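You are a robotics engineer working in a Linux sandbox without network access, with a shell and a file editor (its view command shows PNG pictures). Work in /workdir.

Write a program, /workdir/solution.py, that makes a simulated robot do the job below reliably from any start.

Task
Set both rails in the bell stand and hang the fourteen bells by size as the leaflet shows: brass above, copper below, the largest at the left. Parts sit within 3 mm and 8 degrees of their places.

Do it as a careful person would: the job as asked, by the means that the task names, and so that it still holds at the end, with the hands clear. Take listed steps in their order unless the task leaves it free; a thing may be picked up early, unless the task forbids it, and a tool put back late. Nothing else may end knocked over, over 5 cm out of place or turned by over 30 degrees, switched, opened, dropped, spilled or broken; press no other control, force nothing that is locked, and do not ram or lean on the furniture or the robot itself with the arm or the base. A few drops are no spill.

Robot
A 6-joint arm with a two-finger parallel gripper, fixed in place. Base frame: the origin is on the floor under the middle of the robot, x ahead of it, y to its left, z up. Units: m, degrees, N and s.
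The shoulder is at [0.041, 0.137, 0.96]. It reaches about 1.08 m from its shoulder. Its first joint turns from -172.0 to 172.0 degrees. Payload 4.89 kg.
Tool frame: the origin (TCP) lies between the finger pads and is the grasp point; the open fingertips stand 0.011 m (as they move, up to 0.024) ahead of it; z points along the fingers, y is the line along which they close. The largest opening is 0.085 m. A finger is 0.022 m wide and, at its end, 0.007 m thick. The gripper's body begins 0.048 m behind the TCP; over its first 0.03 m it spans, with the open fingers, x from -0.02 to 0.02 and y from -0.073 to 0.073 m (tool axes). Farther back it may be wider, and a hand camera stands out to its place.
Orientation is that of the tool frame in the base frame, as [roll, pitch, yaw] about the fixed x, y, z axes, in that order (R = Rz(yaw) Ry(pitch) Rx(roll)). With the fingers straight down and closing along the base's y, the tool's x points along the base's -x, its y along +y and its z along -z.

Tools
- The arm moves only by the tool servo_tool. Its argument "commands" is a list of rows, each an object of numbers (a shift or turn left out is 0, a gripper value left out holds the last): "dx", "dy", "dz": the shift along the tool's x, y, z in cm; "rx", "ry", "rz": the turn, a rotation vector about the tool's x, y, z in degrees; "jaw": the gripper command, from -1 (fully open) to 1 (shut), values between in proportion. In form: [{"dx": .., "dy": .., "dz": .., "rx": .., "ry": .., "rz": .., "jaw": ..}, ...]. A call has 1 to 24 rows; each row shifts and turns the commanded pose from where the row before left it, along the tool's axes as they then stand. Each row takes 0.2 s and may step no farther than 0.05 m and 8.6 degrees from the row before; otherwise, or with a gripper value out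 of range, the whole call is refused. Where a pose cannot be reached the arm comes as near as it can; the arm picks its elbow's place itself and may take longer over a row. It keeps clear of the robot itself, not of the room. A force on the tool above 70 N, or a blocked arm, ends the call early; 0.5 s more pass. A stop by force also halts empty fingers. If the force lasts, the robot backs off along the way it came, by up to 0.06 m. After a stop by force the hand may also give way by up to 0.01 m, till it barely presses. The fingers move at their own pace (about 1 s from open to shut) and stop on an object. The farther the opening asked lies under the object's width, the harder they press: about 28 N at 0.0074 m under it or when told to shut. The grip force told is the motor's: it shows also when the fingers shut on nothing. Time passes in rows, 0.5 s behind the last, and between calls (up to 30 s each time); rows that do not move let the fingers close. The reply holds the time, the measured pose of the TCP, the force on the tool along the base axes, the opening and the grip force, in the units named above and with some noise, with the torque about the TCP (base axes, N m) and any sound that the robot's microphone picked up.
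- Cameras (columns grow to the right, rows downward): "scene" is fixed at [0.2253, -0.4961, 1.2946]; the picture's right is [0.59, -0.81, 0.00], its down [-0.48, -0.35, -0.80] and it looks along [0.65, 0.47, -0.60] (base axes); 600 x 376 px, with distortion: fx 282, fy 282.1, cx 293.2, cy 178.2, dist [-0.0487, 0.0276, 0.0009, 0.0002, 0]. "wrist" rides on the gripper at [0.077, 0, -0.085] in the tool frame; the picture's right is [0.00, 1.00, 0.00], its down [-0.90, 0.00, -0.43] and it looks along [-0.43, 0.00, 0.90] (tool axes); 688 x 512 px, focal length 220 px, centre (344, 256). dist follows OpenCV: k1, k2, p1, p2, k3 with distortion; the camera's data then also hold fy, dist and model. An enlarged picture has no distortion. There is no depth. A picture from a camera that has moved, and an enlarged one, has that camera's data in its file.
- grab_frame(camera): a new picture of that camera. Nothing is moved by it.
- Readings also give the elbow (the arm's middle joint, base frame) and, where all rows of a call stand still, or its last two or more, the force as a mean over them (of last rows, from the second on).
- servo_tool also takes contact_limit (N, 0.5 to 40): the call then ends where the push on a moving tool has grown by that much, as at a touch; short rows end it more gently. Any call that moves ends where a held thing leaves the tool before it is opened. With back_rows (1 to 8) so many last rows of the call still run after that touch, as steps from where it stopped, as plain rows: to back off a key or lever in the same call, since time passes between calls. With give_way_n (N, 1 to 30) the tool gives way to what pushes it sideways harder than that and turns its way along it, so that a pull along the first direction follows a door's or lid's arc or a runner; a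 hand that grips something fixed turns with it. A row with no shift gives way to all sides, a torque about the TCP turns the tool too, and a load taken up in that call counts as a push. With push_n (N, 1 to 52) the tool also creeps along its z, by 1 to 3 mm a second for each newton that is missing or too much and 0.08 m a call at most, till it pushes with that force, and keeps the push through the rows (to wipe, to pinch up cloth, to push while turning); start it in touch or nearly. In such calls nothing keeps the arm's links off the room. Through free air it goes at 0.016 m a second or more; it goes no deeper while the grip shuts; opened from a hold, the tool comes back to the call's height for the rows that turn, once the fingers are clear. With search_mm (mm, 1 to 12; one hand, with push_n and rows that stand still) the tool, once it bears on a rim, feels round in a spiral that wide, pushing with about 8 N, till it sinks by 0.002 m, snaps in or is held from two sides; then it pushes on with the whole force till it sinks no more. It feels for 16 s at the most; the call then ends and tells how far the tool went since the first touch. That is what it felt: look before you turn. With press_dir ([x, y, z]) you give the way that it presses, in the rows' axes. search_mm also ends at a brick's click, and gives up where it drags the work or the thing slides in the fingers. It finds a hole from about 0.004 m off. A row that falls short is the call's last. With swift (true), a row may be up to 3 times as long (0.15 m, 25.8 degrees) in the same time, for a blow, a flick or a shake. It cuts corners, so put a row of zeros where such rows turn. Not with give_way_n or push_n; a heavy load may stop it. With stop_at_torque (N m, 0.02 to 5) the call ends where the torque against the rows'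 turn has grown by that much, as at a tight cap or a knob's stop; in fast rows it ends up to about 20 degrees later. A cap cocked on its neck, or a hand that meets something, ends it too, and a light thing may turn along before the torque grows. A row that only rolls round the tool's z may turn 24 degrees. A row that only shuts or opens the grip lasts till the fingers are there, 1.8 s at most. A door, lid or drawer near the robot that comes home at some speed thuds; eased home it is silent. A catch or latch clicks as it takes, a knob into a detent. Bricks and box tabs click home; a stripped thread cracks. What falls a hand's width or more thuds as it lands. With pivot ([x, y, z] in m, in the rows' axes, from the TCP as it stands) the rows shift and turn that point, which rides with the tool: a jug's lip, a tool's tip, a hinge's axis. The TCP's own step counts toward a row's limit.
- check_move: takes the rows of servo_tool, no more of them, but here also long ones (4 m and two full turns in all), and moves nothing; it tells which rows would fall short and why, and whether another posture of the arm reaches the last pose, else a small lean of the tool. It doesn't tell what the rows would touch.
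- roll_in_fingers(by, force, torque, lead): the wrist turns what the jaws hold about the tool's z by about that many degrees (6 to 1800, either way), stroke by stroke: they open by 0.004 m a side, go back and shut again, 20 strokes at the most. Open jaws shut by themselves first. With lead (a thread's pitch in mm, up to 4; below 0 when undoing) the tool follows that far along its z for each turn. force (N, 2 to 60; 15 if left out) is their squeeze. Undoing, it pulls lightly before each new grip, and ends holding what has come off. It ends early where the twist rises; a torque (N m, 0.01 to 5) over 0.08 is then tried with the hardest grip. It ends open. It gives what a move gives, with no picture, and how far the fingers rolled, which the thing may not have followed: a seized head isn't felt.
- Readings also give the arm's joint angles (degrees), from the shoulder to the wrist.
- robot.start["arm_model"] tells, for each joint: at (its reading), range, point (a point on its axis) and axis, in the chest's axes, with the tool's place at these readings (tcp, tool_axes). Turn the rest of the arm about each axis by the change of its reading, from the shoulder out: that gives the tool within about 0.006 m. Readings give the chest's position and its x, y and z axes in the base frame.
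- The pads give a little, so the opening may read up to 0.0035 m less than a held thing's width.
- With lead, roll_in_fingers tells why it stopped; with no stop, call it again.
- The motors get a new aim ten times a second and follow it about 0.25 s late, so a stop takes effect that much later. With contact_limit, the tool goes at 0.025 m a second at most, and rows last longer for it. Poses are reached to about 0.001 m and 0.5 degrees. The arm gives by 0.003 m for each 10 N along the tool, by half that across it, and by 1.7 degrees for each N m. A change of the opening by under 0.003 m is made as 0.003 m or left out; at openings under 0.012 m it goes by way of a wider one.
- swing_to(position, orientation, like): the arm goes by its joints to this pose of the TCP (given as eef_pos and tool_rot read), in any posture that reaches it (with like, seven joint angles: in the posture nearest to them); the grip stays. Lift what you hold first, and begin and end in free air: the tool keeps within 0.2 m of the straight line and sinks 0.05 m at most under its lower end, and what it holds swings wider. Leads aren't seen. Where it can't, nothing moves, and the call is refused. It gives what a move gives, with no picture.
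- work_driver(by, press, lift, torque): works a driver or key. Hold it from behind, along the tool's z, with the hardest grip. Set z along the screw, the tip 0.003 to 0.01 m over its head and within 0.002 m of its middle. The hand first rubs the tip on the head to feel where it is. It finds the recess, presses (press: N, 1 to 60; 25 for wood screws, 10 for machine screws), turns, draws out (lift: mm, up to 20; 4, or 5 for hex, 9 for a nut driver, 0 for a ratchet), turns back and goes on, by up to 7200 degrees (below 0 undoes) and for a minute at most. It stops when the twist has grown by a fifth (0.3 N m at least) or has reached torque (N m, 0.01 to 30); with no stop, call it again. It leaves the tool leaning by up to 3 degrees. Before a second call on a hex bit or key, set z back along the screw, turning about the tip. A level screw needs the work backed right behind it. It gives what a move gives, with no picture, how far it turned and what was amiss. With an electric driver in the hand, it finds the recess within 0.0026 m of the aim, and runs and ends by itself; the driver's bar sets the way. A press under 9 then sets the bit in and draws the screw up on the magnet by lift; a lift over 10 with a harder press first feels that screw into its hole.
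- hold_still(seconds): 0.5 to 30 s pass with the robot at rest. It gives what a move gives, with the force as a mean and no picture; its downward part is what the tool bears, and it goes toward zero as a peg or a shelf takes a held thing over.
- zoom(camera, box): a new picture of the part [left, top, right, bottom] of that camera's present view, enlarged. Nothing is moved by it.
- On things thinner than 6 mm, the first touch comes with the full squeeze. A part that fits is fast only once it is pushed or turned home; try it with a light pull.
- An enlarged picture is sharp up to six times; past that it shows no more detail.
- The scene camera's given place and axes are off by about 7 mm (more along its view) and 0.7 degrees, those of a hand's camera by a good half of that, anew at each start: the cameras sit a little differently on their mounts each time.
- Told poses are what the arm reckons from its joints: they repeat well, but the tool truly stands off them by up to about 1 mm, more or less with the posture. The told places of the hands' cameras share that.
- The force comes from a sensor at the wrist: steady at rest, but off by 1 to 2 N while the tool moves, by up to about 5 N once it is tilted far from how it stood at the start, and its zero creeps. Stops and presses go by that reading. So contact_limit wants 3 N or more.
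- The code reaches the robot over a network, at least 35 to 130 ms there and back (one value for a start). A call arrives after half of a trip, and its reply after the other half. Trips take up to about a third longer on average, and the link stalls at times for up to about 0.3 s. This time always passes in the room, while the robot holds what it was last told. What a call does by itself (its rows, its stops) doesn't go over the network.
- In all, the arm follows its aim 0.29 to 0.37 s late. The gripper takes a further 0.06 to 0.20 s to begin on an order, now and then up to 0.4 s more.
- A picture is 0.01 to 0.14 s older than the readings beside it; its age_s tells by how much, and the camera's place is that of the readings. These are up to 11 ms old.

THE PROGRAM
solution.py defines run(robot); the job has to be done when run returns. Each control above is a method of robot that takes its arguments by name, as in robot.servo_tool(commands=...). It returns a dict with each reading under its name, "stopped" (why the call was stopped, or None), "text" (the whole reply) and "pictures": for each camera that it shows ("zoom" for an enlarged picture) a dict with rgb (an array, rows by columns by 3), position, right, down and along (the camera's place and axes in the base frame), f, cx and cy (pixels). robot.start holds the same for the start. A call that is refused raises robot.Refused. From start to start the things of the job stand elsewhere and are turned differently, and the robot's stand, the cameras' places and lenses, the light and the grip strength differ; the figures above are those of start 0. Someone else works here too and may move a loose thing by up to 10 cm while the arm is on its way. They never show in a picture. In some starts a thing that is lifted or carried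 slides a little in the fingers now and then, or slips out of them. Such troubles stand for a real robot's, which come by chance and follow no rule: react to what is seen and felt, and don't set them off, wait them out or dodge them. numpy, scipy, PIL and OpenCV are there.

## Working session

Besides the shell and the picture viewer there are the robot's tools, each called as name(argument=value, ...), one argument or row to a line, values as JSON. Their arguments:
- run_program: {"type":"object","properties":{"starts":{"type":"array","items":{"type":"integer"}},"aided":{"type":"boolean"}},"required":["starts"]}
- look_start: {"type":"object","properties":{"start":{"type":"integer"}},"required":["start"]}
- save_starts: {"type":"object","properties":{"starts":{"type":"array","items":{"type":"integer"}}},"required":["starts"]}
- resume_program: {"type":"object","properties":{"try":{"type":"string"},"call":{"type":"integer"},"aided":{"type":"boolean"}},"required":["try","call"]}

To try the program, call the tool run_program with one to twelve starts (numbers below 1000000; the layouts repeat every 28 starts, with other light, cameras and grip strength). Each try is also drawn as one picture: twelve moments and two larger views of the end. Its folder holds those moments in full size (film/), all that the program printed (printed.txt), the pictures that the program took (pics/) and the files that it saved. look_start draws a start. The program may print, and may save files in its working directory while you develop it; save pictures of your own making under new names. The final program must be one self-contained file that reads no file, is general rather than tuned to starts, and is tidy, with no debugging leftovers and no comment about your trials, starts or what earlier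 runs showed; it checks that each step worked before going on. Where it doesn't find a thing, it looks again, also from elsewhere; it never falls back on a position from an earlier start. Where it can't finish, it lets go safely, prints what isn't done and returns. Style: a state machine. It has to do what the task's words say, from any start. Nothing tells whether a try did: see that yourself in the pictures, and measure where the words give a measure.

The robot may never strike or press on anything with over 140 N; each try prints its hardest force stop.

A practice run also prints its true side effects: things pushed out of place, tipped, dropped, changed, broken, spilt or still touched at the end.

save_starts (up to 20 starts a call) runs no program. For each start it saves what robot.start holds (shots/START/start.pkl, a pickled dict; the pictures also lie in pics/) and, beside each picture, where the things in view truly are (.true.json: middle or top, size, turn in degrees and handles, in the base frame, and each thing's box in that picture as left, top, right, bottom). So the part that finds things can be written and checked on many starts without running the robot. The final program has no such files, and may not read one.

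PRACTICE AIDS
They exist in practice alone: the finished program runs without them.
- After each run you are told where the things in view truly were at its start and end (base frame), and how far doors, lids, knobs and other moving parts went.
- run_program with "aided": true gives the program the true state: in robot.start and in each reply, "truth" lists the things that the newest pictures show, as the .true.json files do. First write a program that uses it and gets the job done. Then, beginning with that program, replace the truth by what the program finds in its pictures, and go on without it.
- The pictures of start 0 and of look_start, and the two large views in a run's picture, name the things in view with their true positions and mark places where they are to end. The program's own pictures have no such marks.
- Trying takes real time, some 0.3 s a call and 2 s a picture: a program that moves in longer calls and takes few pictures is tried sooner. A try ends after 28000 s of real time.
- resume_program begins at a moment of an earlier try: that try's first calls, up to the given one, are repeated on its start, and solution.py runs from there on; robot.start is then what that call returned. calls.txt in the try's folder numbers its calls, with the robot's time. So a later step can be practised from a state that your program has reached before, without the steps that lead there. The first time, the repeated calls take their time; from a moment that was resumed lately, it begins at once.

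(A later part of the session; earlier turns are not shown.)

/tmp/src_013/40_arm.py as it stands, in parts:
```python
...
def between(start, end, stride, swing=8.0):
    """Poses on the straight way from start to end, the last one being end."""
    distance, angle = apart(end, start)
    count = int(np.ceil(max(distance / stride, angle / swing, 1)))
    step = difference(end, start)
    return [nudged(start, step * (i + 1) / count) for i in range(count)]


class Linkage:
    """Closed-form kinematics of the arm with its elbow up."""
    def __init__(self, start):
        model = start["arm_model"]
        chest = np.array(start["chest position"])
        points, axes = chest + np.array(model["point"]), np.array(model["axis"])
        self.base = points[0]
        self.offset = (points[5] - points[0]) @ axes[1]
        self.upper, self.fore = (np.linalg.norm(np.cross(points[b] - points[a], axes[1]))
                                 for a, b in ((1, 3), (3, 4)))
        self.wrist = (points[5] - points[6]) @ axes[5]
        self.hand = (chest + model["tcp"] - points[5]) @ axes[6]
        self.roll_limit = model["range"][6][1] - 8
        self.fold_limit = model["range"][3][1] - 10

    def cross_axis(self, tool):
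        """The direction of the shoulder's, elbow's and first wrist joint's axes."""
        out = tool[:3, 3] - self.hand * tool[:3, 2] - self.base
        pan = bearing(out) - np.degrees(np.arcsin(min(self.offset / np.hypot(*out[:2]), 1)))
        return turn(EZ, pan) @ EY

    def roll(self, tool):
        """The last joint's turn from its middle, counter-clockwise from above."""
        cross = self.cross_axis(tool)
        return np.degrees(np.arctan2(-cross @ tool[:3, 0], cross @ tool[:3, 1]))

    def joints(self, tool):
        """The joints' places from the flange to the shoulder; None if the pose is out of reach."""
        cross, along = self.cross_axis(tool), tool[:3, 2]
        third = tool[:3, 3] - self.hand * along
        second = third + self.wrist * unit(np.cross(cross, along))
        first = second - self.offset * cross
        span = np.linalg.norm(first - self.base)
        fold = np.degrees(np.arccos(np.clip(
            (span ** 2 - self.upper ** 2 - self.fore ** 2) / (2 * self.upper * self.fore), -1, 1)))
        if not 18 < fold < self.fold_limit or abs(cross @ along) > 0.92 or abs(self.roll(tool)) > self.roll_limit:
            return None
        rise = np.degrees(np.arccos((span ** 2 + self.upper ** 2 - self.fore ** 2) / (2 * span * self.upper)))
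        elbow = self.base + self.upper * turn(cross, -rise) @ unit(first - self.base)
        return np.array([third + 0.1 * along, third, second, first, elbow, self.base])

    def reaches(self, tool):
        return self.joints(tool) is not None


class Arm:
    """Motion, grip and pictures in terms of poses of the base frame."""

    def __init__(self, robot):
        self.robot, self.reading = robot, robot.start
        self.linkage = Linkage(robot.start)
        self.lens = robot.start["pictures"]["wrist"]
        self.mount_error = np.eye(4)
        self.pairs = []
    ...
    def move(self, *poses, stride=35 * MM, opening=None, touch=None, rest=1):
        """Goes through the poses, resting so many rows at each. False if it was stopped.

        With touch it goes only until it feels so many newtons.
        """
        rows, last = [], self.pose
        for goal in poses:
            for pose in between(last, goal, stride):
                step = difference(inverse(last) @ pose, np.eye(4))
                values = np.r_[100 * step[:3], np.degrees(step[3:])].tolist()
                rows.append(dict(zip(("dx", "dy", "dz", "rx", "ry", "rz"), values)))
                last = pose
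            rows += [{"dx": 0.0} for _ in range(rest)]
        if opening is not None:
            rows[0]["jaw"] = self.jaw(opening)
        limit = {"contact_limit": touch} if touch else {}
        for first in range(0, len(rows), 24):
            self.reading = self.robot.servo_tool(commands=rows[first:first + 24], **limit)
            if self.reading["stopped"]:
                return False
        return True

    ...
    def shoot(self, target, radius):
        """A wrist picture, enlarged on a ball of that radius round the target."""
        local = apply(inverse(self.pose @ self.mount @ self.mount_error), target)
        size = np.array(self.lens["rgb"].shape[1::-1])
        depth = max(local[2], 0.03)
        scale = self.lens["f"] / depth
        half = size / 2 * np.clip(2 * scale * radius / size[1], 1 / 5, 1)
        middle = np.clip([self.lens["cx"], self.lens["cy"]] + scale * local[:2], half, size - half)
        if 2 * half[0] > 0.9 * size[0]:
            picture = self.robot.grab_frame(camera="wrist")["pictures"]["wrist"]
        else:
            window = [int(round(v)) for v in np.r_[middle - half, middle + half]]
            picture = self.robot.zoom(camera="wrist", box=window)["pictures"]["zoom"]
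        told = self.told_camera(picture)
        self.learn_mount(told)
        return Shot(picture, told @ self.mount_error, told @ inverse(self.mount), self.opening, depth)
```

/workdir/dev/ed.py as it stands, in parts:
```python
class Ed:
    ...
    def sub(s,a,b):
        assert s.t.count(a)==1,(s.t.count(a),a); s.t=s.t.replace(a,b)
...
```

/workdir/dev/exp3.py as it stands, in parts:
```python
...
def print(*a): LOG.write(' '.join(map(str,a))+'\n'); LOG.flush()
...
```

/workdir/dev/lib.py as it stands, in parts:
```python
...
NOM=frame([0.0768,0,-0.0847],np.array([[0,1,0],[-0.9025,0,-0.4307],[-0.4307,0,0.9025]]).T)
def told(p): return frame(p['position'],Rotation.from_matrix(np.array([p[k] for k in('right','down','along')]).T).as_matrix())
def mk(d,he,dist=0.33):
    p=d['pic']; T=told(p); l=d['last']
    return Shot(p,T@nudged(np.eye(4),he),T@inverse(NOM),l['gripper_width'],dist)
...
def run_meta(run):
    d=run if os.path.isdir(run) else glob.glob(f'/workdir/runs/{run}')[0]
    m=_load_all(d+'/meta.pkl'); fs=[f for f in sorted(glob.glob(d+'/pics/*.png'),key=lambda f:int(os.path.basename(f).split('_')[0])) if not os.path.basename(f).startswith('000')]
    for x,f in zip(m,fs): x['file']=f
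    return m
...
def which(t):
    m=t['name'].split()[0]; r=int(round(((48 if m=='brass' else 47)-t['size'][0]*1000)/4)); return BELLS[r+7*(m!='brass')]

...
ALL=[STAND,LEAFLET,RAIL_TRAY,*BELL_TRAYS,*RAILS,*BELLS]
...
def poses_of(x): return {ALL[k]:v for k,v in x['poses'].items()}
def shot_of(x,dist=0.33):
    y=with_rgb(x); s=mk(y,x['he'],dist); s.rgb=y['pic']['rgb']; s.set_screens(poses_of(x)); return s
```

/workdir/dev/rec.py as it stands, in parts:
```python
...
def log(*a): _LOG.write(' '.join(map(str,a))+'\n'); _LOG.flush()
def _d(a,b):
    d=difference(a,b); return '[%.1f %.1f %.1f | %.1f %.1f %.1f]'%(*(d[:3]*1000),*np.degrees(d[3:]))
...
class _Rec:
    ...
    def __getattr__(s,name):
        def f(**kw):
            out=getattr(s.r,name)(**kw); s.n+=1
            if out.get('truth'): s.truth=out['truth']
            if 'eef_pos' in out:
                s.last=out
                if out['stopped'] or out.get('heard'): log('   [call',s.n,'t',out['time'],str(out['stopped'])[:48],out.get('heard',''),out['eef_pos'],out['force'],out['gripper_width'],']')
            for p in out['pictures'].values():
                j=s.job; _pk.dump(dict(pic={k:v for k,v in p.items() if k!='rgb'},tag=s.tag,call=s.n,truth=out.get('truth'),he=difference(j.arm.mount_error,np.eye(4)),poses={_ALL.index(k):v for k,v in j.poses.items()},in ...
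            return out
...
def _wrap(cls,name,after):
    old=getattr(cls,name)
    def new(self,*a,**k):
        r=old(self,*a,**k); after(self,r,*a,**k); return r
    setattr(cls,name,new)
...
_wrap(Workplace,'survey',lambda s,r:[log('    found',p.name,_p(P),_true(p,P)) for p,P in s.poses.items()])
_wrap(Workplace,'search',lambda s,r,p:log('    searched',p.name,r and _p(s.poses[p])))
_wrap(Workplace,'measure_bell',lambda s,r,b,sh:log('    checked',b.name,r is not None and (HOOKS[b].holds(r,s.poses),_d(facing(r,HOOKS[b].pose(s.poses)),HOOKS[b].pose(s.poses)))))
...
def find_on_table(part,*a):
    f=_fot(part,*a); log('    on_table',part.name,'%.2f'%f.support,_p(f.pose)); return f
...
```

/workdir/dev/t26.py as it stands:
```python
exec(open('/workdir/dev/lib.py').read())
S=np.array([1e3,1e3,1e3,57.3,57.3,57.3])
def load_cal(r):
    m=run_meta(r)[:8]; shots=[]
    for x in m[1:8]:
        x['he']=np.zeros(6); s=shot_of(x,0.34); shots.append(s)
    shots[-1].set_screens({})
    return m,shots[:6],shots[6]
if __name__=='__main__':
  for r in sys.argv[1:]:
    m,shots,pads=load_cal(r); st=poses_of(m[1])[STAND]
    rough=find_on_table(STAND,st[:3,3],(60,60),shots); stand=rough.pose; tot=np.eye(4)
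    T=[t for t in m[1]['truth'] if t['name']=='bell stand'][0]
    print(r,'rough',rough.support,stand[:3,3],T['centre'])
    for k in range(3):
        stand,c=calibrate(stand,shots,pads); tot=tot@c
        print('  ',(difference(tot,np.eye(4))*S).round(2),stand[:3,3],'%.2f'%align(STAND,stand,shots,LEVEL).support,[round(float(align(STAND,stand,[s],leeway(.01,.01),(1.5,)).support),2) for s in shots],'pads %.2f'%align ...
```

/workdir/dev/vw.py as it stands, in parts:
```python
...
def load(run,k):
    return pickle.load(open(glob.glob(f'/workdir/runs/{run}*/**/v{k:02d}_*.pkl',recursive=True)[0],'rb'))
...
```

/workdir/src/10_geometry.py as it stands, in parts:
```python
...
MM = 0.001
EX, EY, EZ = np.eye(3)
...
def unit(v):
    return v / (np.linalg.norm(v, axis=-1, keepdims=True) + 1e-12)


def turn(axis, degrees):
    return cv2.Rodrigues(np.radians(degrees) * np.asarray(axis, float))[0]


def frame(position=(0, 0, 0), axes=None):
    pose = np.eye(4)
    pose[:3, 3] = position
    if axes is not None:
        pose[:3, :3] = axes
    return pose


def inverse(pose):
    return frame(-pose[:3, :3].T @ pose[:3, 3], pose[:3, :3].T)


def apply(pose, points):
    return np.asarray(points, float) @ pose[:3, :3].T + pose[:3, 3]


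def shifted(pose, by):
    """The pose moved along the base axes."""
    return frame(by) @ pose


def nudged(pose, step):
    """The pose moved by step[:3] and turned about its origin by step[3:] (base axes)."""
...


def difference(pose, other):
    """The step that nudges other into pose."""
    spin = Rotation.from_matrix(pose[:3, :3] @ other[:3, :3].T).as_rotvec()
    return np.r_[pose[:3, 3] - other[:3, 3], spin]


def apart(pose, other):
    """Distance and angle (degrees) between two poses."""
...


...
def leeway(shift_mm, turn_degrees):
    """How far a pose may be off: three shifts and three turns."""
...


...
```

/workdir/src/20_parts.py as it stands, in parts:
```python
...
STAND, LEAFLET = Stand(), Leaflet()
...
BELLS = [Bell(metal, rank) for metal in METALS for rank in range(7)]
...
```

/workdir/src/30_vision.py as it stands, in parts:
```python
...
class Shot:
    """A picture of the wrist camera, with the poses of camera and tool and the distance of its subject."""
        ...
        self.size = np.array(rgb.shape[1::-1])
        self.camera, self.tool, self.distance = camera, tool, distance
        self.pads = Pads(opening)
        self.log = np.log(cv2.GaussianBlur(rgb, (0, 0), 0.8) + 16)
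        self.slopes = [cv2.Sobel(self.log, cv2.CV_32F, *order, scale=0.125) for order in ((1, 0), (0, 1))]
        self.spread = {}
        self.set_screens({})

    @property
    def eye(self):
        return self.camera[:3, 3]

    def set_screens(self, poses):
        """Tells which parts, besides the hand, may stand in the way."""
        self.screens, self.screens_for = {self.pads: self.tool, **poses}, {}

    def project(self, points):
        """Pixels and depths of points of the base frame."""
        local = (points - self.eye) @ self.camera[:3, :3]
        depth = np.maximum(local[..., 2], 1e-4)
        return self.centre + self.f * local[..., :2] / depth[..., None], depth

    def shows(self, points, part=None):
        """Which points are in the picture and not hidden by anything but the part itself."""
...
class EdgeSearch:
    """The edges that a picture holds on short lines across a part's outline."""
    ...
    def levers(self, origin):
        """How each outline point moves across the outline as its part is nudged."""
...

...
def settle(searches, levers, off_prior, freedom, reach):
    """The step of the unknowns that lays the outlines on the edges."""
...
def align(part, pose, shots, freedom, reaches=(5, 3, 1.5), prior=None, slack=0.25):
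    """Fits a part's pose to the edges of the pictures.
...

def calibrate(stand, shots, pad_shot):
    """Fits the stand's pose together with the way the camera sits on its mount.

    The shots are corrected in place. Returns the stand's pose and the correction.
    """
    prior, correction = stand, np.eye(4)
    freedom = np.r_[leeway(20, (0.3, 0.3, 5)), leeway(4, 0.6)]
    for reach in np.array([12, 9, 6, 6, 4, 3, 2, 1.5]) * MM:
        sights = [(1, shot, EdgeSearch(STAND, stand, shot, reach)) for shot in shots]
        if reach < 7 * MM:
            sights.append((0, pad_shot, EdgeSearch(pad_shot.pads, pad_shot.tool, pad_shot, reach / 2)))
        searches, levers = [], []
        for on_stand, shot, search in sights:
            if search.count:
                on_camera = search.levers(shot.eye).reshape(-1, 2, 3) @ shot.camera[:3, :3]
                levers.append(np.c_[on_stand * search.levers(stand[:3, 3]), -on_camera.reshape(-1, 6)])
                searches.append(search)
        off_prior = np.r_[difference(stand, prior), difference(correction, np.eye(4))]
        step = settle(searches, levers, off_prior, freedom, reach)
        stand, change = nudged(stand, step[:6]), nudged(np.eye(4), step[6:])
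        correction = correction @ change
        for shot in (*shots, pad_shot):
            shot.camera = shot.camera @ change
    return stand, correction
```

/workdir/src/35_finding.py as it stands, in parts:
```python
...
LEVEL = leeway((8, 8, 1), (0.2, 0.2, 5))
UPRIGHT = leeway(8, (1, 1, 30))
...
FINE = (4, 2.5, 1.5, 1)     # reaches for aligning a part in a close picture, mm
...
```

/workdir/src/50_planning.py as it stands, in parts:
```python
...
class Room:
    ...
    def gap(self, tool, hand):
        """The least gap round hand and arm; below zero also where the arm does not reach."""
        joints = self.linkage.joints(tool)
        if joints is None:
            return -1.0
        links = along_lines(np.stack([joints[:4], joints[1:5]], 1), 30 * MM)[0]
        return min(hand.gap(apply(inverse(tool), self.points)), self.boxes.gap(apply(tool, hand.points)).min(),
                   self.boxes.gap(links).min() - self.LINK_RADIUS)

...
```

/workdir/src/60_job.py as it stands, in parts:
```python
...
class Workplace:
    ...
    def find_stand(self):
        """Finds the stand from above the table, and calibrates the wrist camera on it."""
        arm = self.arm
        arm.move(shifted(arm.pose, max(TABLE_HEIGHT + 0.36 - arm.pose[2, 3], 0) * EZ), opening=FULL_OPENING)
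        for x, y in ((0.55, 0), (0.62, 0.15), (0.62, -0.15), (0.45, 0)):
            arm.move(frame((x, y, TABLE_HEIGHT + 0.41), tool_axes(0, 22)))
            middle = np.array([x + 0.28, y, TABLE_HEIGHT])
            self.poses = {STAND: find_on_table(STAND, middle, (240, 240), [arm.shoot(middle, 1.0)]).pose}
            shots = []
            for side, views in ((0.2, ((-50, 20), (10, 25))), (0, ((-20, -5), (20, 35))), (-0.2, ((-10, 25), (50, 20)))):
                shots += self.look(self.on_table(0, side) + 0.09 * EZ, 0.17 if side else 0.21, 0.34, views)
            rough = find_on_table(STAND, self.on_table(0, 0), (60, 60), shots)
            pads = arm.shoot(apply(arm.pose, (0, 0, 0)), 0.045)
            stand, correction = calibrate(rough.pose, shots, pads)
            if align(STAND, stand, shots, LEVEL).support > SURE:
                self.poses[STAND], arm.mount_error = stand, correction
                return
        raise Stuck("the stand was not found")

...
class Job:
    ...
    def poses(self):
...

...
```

```bash
cd /workdir && sed -i 's/freedom = np.r_\[leeway(20, (0.3, 0.3, 5)), leeway(4, 0.6)\]/freedom = np.r_[leeway(20, (0.02, 0.02, 5)), leeway(4, 0.6)]/' src/30_vision.py && cat > dev/t29.py <<'E'
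__name__='x'
exec(open('/workdir/dev/t26.py').read())
def screws(start,q):
    M=start['arm_model']; T=np.eye(4); out=[]
    for p,a,at,x in zip(np.array(M['point'])+start['chest position'],np.array(M['axis']),M['at'],q):
        out.append((apply(T,p),T[:3,:3]@a)); T=T@frame(p,turn(a,x-at))@frame(-p)
    return out
def cal2(stand,shots,pads,scr,sj,sl):
    prior,correction=stand,np.eye(4); freedom=np.r_[leeway(20,(0.02,0.02,5)),leeway(4,0.6),np.full(7,np.radians(sj)),np.array(sl)+1e-7]; extra=np.zeros(11)
    for reach in np.array([9,6,6,4,3,3,2,2,1.5,1.5])*MM:
        sights=[(1,s,EdgeSearch(STAND,stand,s,reach),k) for s,k in zip(shots,scr)]
        if reach<7*MM: sights.append((0,pads,EdgeSearch(pads.pads,pads.tool,pads,reach/2),scr[0]))
        se,le=[],[]
        for on,s,e,k in sights:
            cam=e.levers(s.eye).reshape(-1,2,3)@s.camera[:3,:3]
            loc=(e.points-s.eye)@s.camera[:3,:3]; n=e.normals@s.camera[:3,:3]
            lens=np.c_[n[:,0]*loc[:,2],n[:,1]*loc[:,2],(n[:,:2]*loc[:,:2]).sum(1),0*loc[:,0]]
            le.append(np.c_[on*e.levers(stand[:3,3]),-cam.reshape(-1,6),-on*np.array([e.levers(p)[:,3:]@a for p,a in k]).T,lens]); se.append(e)
        step=settle(se,le,np.r_[difference(stand,prior),difference(correction,np.eye(4)),extra],freedom,reach)
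        stand,change=nudged(stand,step[:6]),nudged(np.eye(4),step[6:12]); correction=correction@change; extra+=step[12:]
        for s in (*shots,pads): s.camera=s.camera@change; s.centre=s.centre+s.f*step[19:21]; s.f*=1+step[21]
        for s,k in zip(shots,scr):
            for (p,a),d in zip(k,step[12:19]): s.camera=frame(p,turn(a,np.degrees(d)))@frame(-p)@s.camera
    return stand,correction,extra
for r in sys.argv[1:]:
 for sj,sl in ((0.3,(0,0,0,0)),(1e-4,(.02,.02,.02,0))):
  m,shots,pads=load_cal(r); start=pickle.load(open(f'/workdir/shots/{int(r.split("start")[1])}/start.pkl','rb'))
  T=[t for t in m[1]['truth'] if t['name']=='bell stand'][0]; true=frame((*T['centre'][:2],0.74),turn(EZ,T['yaw']+90))
  stand,c,ex=cal2(true,shots,pads,[screws(start,x['last']['joint angles']) for x in m[1:7]],sj,sl)
  print(r,(difference(c,np.eye(4))*S).round(2),(difference(stand,true)*S).round(1)[:3],np.degrees(ex[:7]).round(2),ex[7:10].round(4),'%.2f'%align(STAND,stand,shots,LEVEL).support,[round(float(align(STAND,stand,[s],leeway(.01,.01),(1.5,)).support),2) for s in shots],'pads %.2f'%align(pads.pads,pads.tool,[pads],leeway(.01,.01),(1,),slack=0.01).support)
E
python dev/t29.py 014_start{9,3,10,0}
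```

```text
014_start9 [-2.5   2.22 -1.38  0.2  -0.28 -0.15] [-0.9  2.4  1.1] [-0.01  0.11  0.   -0.17 -0.48 -0.29 -0.14] [0. 0. 0.] 0.63 [0.66, 0.6, 0.6, 0.67, 0.69, 0.61] pads 0.88
014_start9 [-1.92  2.81 -2.64  0.22 -0.11  0.05] [ 1.  -0.7  0.5] [ 0.  0.  0.  0. -0. -0.  0.] [0.0071 0.0048 0.0094] 0.58 [0.61, 0.55, 0.57, 0.59, 0.63, 0.47] pads 0.88
014_start3 [ 0.97  1.45 -7.22  0.03 -0.03 -0.04] [-1.2  0.6  1.8] [-0.   -0.09  0.    0.01 -0.09 -0.02 -0.03] [-0. -0. -0.] 0.68 [0.69, 0.63, 0.66, 0.7, 0.75, 0.65] pads 0.88
014_start3 [ 1.    1.34 -7.07  0.04 -0.05 -0.03] [-0.6  0.2  1.1] [ 0.  0.  0.  0. -0.  0.  0.] [-0.0002 -0.0005  0.0002] 0.68 [0.69, 0.62, 0.67, 0.7, 0.75, 0.65] pads 0.88
014_start10 [ 2.63  4.92 -4.55 -0.11  0.31 -0.07] [-0.2  0.5 -0.4] [-0.    0.03  0.    0.06  0.14 -0.07 -0.09] [ 0. -0.  0.] 0.64 [0.67, 0.58, 0.62, 0.67, 0.7, 0.6] pads 0.84
014_start10 [ 2.57  5.02 -4.87 -0.02  0.33 -0.1 ] [-0.9  0.   0.3] [ 0. -0.  0. -0.  0. -0. -0.] [ 0.0001 -0.0015  0.0009] 0.63 [0.66, 0.57, 0.6, 0.67, 0.7, 0.61] pads 0.83
014_start0 [-0.84 -1.62  0.65  0.34  0.22 -0.33] [0.1 0.3 1. ] [-0.   -0.07  0.    0.03 -0.   -0.06 -0.13] [0. 0. 0.] 0.65 [0.66, 0.62, 0.65, 0.68, 0.71, 0.62] pads 0.87
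014_start0 [-0.87 -1.53  0.19  0.29  0.39 -0.37] [ 0.1 -0.3  0.4] [ 0. -0.  0. -0.  0.  0. -0.] [0.0031 0.0013 0.0013] 0.65 [0.66, 0.62, 0.65, 0.67, 0.71, 0.62] pads 0.88
```

```bash
cd /workdir && grep -n "reaches(\|\.joints(" src/*.py dev/rec.py | cut -c1-120; PYTHONPATH=dev python - <<'E'
from ed import Ed
with Ed('src/40_arm.py') as e:
    e.sub('''        self.fold_limit = model["range"][3][1] - 10
''','''        self.spans = [np.linalg.norm(self.upper * EX + turn(EZ, fold) @ (self.fore * EX))
                      for fold in (model["range"][3][1] - 10, 18)]
        self.offsets = np.zeros(4)      # by how much the hinges truly stand off their readings
''')
    e.span('''    def joints(self, tool):''','''class Arm:''','''    def joints(self, tool):
        """The joints' places from the flange to the shoulder."""
        cross, along = self.cross_axis(tool), tool[:3, 2]
        third = tool[:3, 3] - self.hand * along
        second = third + self.wrist * unit(np.cross(cross, along))
        first = second - self.offset * cross
        span = np.linalg.norm(first - self.base)
        rise = np.arccos(np.clip((span ** 2 + self.upper ** 2 - self.fore ** 2) / (2 * span * self.upper), -1, 1))
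        elbow = self.base + self.upper * turn(cross, -np.degrees(rise)) @ unit(first - self.base)
        return np.array([third + 0.1 * along, third, second, first, elbow, self.base])

    def allows(self, tool, joints):
        """Whether the arm takes this posture well within its limits."""
        return (self.spans[0] < np.linalg.norm(joints[3] - self.base) < self.spans[1]
                and abs(self.cross_axis(tool) @ tool[:3, 2]) < 0.92 and abs(self.roll(tool)) < self.roll_limit)

    def hinges(self, tool):
        """Place and axis of the shoulder, the elbow and two wrist joints."""
        (_, third, second, first, elbow, base), cross = self.joints(tool), self.cross_axis(tool)
        return [(base, cross), (elbow, cross), (first, cross), (third, unit(third - second))]

    def error(self, tool):
        """The motion from where the arm reckons its tool to be to where it is."""
        return swung(self.hinges(tool), self.offsets)


''')
    e.sub('''    @property
    def pose(self):
        return shifted(self.told_tool, self.bias)
''','''    @property
    def reckoned(self):
        return shifted(self.told_tool, self.bias)

    @property
    def pose(self):
        return self.linkage.error(self.reckoned) @ self.reckoned
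''')
    e.sub('''        rows, last = [], self.pose
        for goal in poses:
            for pose in between(last, goal, stride):''','''        rows, last = [], self.reckoned
        for goal in poses:
            for pose in between(last, inverse(self.linkage.error(goal)) @ goal, stride):''')
    e.sub('''        return Shot(picture, told @ self.mount_error, told @ inverse(self.mount), self.opening, depth)''',
'''        camera = self.linkage.error(told @ inverse(self.mount)) @ told
        return Shot(picture, camera @ self.mount_error, camera @ inverse(self.mount), self.opening, depth)''')
with Ed('src/10_geometry.py') as e:
    e.sub('''def difference(pose, other):''','''def swung(hinges, angles):
    """The motion that comes of turning a chain of hinges, each a point and an axis, by the angles (radians)."""
    motion = np.eye(4)
    for (point, axis), angle in zip(hinges, angles):
        motion = motion @ frame(point, turn(axis, np.degrees(angle))) @ frame(-point)
    return motion


def difference(pose, other):''')
with Ed('src/50_planning.py') as e:
    e.sub("        if joints is None:\n","        if not self.linkage.allows(tool, joints):\n")
with Ed('src/30_vision.py') as e:
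    i=e.s.index('def calibrate(') if hasattr(e,'s') else None
    print(i, dir(e)[-6:])
E
cat dev/ed.py
```

```text
src/40_arm.py:55:    def reaches(self, tool):
src/40_arm.py:56:        return self.joints(tool) is not None
src/50_planning.py:45:        joints = self.linkage.joints(tool)
None ['__subclasshook__', '__weakref__', 'f', 'span', 'sub', 't']
class Ed:
    def __init__(s,f): s.f='/workdir/'+f; s.t=open(s.f).read()
    def __enter__(s): return s
    def __exit__(s,e,*a):
        if e is None: open(s.f,'w').write(s.t)
    def sub(s,a,b):
        assert s.t.count(a)==1,(s.t.count(a),a); s.t=s.t.replace(a,b)
    def span(s,a,b,new):
        assert s.t.count(a)==1,(s.t.count(a),a); i=s.t.index(a); j=s.t.index(b,i+1) if b else len(s.t); s.t=s.t[:i]+new+s.t[j:]
```

```bash
cd /workdir && PYTHONPATH=dev python - <<'E'
from ed import Ed
with Ed('src/30_vision.py') as e:
    e.span('def calibrate(',None,'''def calibrate(stand, shots, pad_shot, linkage):
    """Fits the stand's pose together with the way the camera sits on its mount and the offsets of the arm's hinges.

    The shots are corrected in place. Returns these three things.
    """
    prior, correction, offsets = stand, np.eye(4), np.zeros(4)
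    freedom = np.r_[leeway(20, (0.02, 0.02, 5)), leeway(4, 0.6), np.radians([0.1, 0.1, 0.2, 0.2])]
    for reach in np.array([12, 9, 6, 6, 4, 4, 3, 3, 2, 1.5]) * MM:
        sights = [(1, shot, EdgeSearch(STAND, stand, shot, reach)) for shot in shots]
        if reach < 7 * MM:
            sights.append((0, pad_shot, EdgeSearch(pad_shot.pads, pad_shot.tool, pad_shot, reach / 2)))
        searches, levers = [], []
        for on_stand, shot, search in sights:
            if search.count:
                on_camera = (search.levers(shot.eye).reshape(-1, 2, 3) @ shot.camera[:3, :3]).reshape(-1, 6)
                on_hinges = np.array([search.levers(point)[:, 3:] @ axis for point, axis in linkage.hinges(shot.tool)])
                levers.append(np.c_[on_stand * search.levers(stand[:3, 3]), -on_camera, -on_stand * on_hinges.T])
                searches.append(search)
        off_prior = np.r_[difference(stand, prior), difference(correction, np.eye(4)), offsets]
        step = settle(searches, levers, off_prior, freedom, reach)
        stand, change, offsets = nudged(stand, step[:6]), nudged(np.eye(4), step[6:12]), offsets + step[12:]
        correction, pad_shot.camera = correction @ change, pad_shot.camera @ change
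        for shot in shots:
            shot.camera = swung(linkage.hinges(shot.tool), step[12:]) @ shot.camera @ change
    return stand, correction, offsets
''')
with Ed('src/60_job.py') as e:
    e.sub("stand, correction = calibrate(rough.pose, shots, pads)","stand, mount_error, offsets = calibrate(rough.pose, shots, pads, arm.linkage)")
    e.sub("self.poses[STAND], arm.mount_error = stand, correction","self.poses[STAND], arm.mount_error, arm.linkage.offsets = stand, mount_error, offsets")
with Ed('dev/rec.py') as e:
    e.sub("he=difference(j.arm.mount_error,np.eye(4)),","he=difference(j.arm.mount_error,np.eye(4)),err=j.arm.linkage.error(j.arm.reckoned),")
    e.sub("_wrap(Workplace,'search',","_wrap(Workplace,'find_stand',lambda s,r:log('    calib',_d(s.arm.mount_error,np.eye(4)),np.degrees(s.arm.linkage.offsets).round(2)))\n_wrap(Workplace,'search',")
with Ed('dev/lib.py') as e:
    e.sub("T=told(p); l","T=d.get('err',np.eye(4))@told(p); l")
E
cat > dev/t30.py <<'E'
__name__='x'
exec(open('/workdir/dev/t26.py').read())
class NoH:
    def __init__(s,L): s.L=L
    def hinges(s,t): return [(p,0*a) for p,a in s.L.hinges(t)]
for r in sys.argv[1:]:
 L=Linkage(pickle.load(open(f'/workdir/shots/{int(r.split("start")[1])}/start.pkl','rb')))
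 for use in (0,1):
  m,shots,pads=load_cal(r); M=run_meta(r)
  T=[t for t in m[1]['truth'] if t['name']=='bell stand'][0]; true=frame((*T['centre'][:2],0.74),turn(EZ,T['yaw']+90))
  stand,c,L.offsets=calibrate(find_on_table(STAND,true[:3,3],(60,60),shots).pose,shots,pads,L if use else NoH(L))
  P=poses_of([x for x in M if x['tag']!='SURVEY'][0]); P[STAND]=stand
  def sh(x):
      x=dict(x,he=difference(c,np.eye(4)),err=L.error(told(x['pic'])@inverse(NOM))); return shot_of(x)
  sur=[x for x in M if x['tag']=='SURVEY'][-9:]; sup=[]; Q={}
  for k,met in ((0,'copper'),(3,'brass')):
      ss=[sh(x) for x in sur[k:k+3]]
      for b in BELLS:
          if b.metal==met and b in P: f=align(b,P[b],ss,UPRIGHT,(4,3,2,1.5),slack=0.02); sup.append(f.support); Q[b]=f.pose
  offs=[]
  for x in M:
      if x['tag']=='PICK' and ALL[x['part']] in Q:
          b=ALL[x['part']]; q=Q.pop(b); f=align(b,q,[sh(x)],leeway((1.5,1.5,.5),(1,1,6)),FINE)
          if f.support>.5: offs.append(apart(f.pose,q)[0]*1e3)
  print(r,use,np.degrees(L.offsets).round(2),(difference(stand,true)*S).round(1)[:3],'stand %.3f'%align(STAND,stand,shots,LEVEL).support,'bells %.3f'%np.mean(sup),'confirm off %.2f'%np.mean(offs or [0]))
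E
python dev/t30.py 013_start{9,3,7,24} 012_start{21,23} 011_start18 014_start{10,8}
```

```text
013_start9 0 [0. 0. 0. 0.] [ 1.  -1.7  0.7] stand 0.573 bells 0.315 confirm off 1.16
013_start9 1 [ 0.02 -0.07  0.35  0.22] [-0.7  1.2  1.2] stand 0.629 bells 0.267 confirm off 1.78
013_start3 0 [0. 0. 0. 0.] [-0.5  0.3  1. ] stand 0.676 bells 0.597 confirm off 0.84
013_start3 1 [-0.05  0.01  0.06  0.03] [-1.   0.8  1.4] stand 0.675 bells 0.597 confirm off 0.71
013_start7 0 [0. 0. 0. 0.] [-1.   1.   1.1] stand 0.690 bells 0.623 confirm off 0.51
013_start7 1 [-0.02 -0.04  0.08  0.07] [-1.1  1.6  1.7] stand 0.690 bells 0.627 confirm off 0.64
013_start24 0 [0. 0. 0. 0.] [ 0.7 -0.4  0.6] stand 0.699 bells 0.634 confirm off 0.78
013_start24 1 [-0.03 -0.08  0.08  0.03] [ 0.7 -0.1  1.8] stand 0.699 bells 0.637 confirm off 0.61
012_start21 0 [0. 0. 0. 0.] [ 0.1 -0.   0.4] stand 0.639 bells 0.573 confirm off 0.84
012_start21 1 [ 0.03 -0.01 -0.01 -0.07] [ 0.  -0.6 -0. ] stand 0.640 bells 0.569 confirm off 0.82
012_start23 0 [0. 0. 0. 0.] [ 0.2 -0.6  0.3] stand 0.633 bells 0.570 confirm off 0.42
012_start23 1 [ 0.13 -0.03  0.01  0.07] [ 0.1 -0.  -1.2] stand 0.637 bells 0.572 confirm off 0.53
011_start18 0 [0. 0. 0. 0.] [ 0.9  1.7 -0. ] stand 0.695 bells 0.611 confirm off 1.20
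011_start18 1 [-0.13 -0.06  0.11 -0.03] [0.9 1.4 2.5] stand 0.695 bells 0.615 confirm off 0.87
014_start10 0 [0. 0. 0. 0.] [-1.4 -0.7  0.3] stand 0.629 bells 0.190 confirm off 0.00
014_start10 1 [ 0.11  0.03 -0.14 -0.06] [-0.8 -1.4 -1.1] stand 0.626 bells 0.139 confirm off 0.00
014_start8 0 [0. 0. 0. 0.] [-1.2  0.2  0.7] stand 0.681 bells 0.605 confirm off 0.00
014_start8 1 [-0.   -0.02 -0.   -0.04] [-1.  -0.1  0.9] stand 0.680 bells 0.607 confirm off 0.00
```

```bash
cd /workdir && sed -i "s/if x\['tag'\]=='SURVEY'\]\[-9:\]/if x['tag']=='SURVEY'][10:]/" dev/t30.py && python dev/t30.py 013_start9 014_start10; grep -h "on_table the rail tray" runs/01[234]*/log.txt | awk '{printf "%s ",$5}'
```

```text
013_start9 0 [0. 0. 0. 0.] [ 1.  -1.7  0.7] stand 0.573 bells 0.539 confirm off 1.24
013_start9 1 [ 0.02 -0.07  0.35  0.22] [-0.7  1.2  1.2] stand 0.629 bells 0.476 confirm off 0.56
014_start10 0 [0. 0. 0. 0.] [-1.4 -0.7  0.3] stand 0.629 bells 0.585 confirm off 0.00
014_start10 1 [ 0.11  0.03 -0.14 -0.06] [-0.8 -1.4 -1.1] stand 0.626 bells 0.581 confirm off 0.00
0.47 0.43 0.52 0.47 0.46 0.47 0.47 0.47 0.47 0.43 0.44 0.47 0.27 0.47 0.46 0.47 0.48 0.45 0.47 0.50 0.48 0.48 0.43 
```

```bash
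cd /workdir && cat > dev/t31.py <<'E'
__name__='x'
exec(open('/workdir/dev/t26.py').read())
def bundle(items,pads,L,sj,base,reaches=(4,4,3,3,2,2,1.5,1.5)):
    # items: [part,pose,shots,freedom]
    n=len(items); prior=[it[1] for it in items]; corr,off=base; allshots={id(s):s for it in items for s in it[2]}.values()
    freedom=np.r_[np.concatenate([it[3] for it in items]),leeway(4,0.6),np.radians(sj)]
    for reach in np.array(reaches)*MM:
        se,le=[],[]
        for k,(part,pose,shots,_) in enumerate(items+[(pads.pads,pads.tool,[pads],0)]):
            for s in shots:
                e=EdgeSearch(part,pose,s,reach/(1+(k==n)))
                if not e.count: continue
                cam=(e.levers(s.eye).reshape(-1,2,3)@s.camera[:3,:3]).reshape(-1,6)
                H=np.array([e.levers(p)[:,3:]@a for p,a in L.hinges(s.tool)]).T
                le.append(np.c_[np.kron(np.eye(n+1)[k,:n],e.levers(pose[:3,3])),-cam,-H*(k<n)]); se.append(e)
        step=settle(se,le,np.r_[np.concatenate([difference(it[1],p) for it,p in zip(items,prior)]),difference(corr,np.eye(4)),off],freedom,reach)
        for k,it in enumerate(items): it[1]=nudged(it[1],step[6*k:6*k+6])
        ch=nudged(np.eye(4),step[6*n:6*n+6]); corr=corr@ch; pads.camera=pads.camera@ch; off=off+step[6*n+6:]
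        for s in allshots: s.camera=swung(L.hinges(s.tool),step[6*n+6:])@s.camera@ch
    return corr,off
for r in sys.argv[1:]:
  L=Linkage(pickle.load(open(f'/workdir/shots/{int(r.split("start")[1])}/start.pkl','rb')))
  m,shots,pads=load_cal(r); M=run_meta(r)
  T=[t for t in m[1]['truth'] if t['name']=='bell stand'][0]; true=frame((*T['centre'][:2],0.74),turn(EZ,T['yaw']+90))
  stand,c,L.offsets=calibrate(find_on_table(STAND,true[:3,3],(60,60),shots).pose,shots,pads,L)
  P=poses_of([x for x in M if x['tag']!='SURVEY'][0]); P[STAND]=stand
  def sh(x): return shot_of(dict(x,he=difference(c,np.eye(4)),err=L.error(told(x['pic'])@inverse(NOM))))
  sur=[sh(x) for x in [x for x in M if x['tag']=='SURVEY'][10:16]]
  items=[[STAND,stand,shots,leeway(20,(.02,.02,5))]]+[[b,P[b],sur[:3] if b.metal=='copper' else sur[3:],UPRIGHT] for b in BELLS if b in P]
  c,L.offsets=bundle(items,pads,L,[.3]*4,(c,L.offsets)); Q={it[0]:it[1] for it in items}; offs=[]
  TB={which(t):t for x in M[:20] for t in x['truth'] if t['name'].endswith('bell')}
  err=np.array([apply(Q[b],[0,0,(0.0106-b.drop)/2])-t['centre'] for b,t in TB.items() if b in Q])*1e3
  for x in M:
      if x['tag']=='PICK' and ALL[x['part']] in Q:
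          b=ALL[x['part']]; q=Q.pop(b); f=align(b,q,[sh(x)],leeway((1.5,1.5,.5),(1,1,6)),FINE)
          if f.support>.5: offs.append(apart(f.pose,q)[0]*1e3)
  sup=[align(*it,(1.5,),slack=0.02).support for it in items]
  print(r,np.degrees(L.offsets).round(2),(difference(items[0][1],true)*S).round(1)[:3],'stand %.3f bells %.3f'%(sup[0],np.mean(sup[1:])),'confirm off %.2f'%np.mean(offs or [0]),'err',err.mean(0).round(1),err.std(0).round(1))
E
python dev/t31.py 013_start{9,3,7,24} 012_start{21,23} 011_start18 014_start{10,9}
```

```text
013_start9 [ 0.05 -0.15  0.43  0.21] [-0.9  1.2  1.4] stand 0.615 bells 0.541 confirm off 0.37 err [0.2 1.4 0.6] [1.1 0.7 1.1]
013_start3 [-0.1  -0.01  0.09  0.03] [-1.1  0.8  2. ] stand 0.671 bells 0.602 confirm off 0.55 err [-0.4  0.9  1.6] [0.4 0.3 0.8]
013_start7 [-0.04 -0.04  0.09  0.07] [-1.3  1.6  1.8] stand 0.676 bells 0.629 confirm off 0.52 err [-0.7  1.4  1.2] [0.4 0.3 0.5]
013_start24 [-0.04 -0.11  0.11  0.  ] [ 0.7 -0.3  2.1] stand 0.690 bells 0.644 confirm off 0.53 err [ 1.2 -0.8  1.6] [0.3 0.3 0.5]
012_start21 [ 0.01  0.01 -0.02 -0.05] [-0.1 -0.5 -0. ] stand 0.634 bells 0.576 confirm off 0.74 err [ 0.6 -0.3  0.1] [0.4 0.4 0.9]
012_start23 [ 0.19 -0.09  0.05  0.07] [ 0.2 -0.1 -1.4] stand 0.633 bells 0.574 confirm off 0.53 err [ 0.5  0.1 -1.4] [0.3 0.3 0.7]
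011_start18 [-0.19 -0.07  0.17 -0.03] [0.6 1.4 3.3] stand 0.684 bells 0.657 confirm off 1.14 err [1.8 1.3 1.5] [1.  1.  1.3]
014_start10 [ 0.1   0.01 -0.11 -0.01] [-0.9 -0.8 -1. ] stand 0.602 bells 0.587 confirm off 0.00 err [-0.9 -0.3 -1.1] [0.3 0.3 0.4]
014_start9 [-0.02 -0.15  0.47  0.2 ] [-0.9  1.2  2.2] stand 0.611 bells 0.514 confirm off 0.00 err [0.3 1.1 1.2] [1.1 1.  2.2]
```

```bash
cd /workdir; ls; ls src dev; wc -l src/*; cat dev/build.sh
```

```text
dev
pics
runs
shots
solution.py
src
start0
tab.py
dev:
ba.py
ba2.py
base.py
brief.py
build.sh
cal009.pkl
drop.py
ed.py
ev.py
exp1.py
exp2.py
exp3.py
exp4.py
exparm.py
geo.py
he_009_start18.pkl
he_009_start21.pkl
he_009_start23.pkl
he_009_start25.pkl
he_009_start6.pkl
he_009_start9.pkl
lib.py
mont.py
railsonly.py
rec.py
show.py
stats.py
t1.py
t10.py
t11.py
t12.py
t13.py
t14.py
t15.py
t16.py
t17.py
t18.py
t19.py
t2.py
t20.py
t21.py
t22.py
t23.py
t24.py
t25.py
t26.py
t27.py
t28.py
t29.py
t3.py
t30.py
t31.py
t4.py
t5.py
t6.py
t7.py
t8.py
t9.py
truth.py
vw.py

src:
10_geometry.py
20_parts.py
30_vision.py
35_finding.py
40_arm.py
50_planning.py
60_job.py
  173 src/10_geometry.py
  297 src/20_parts.py
  235 src/30_vision.py
  110 src/35_finding.py
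  175 src/40_arm.py
  246 src/50_planning.py
  629 src/60_job.py
 1865 total
#!/bin/sh
# dev/build.sh [final | extra dev files]
cd /workdir
if [ "$1" = final ]; then cat src/[0-9]*.py > solution.py; else cat src/[0-9]*.py dev/rec.py "$@" > solution.py; fi
python -m py_compile solution.py && wc -l solution.py; rm -rf __pycache__
```

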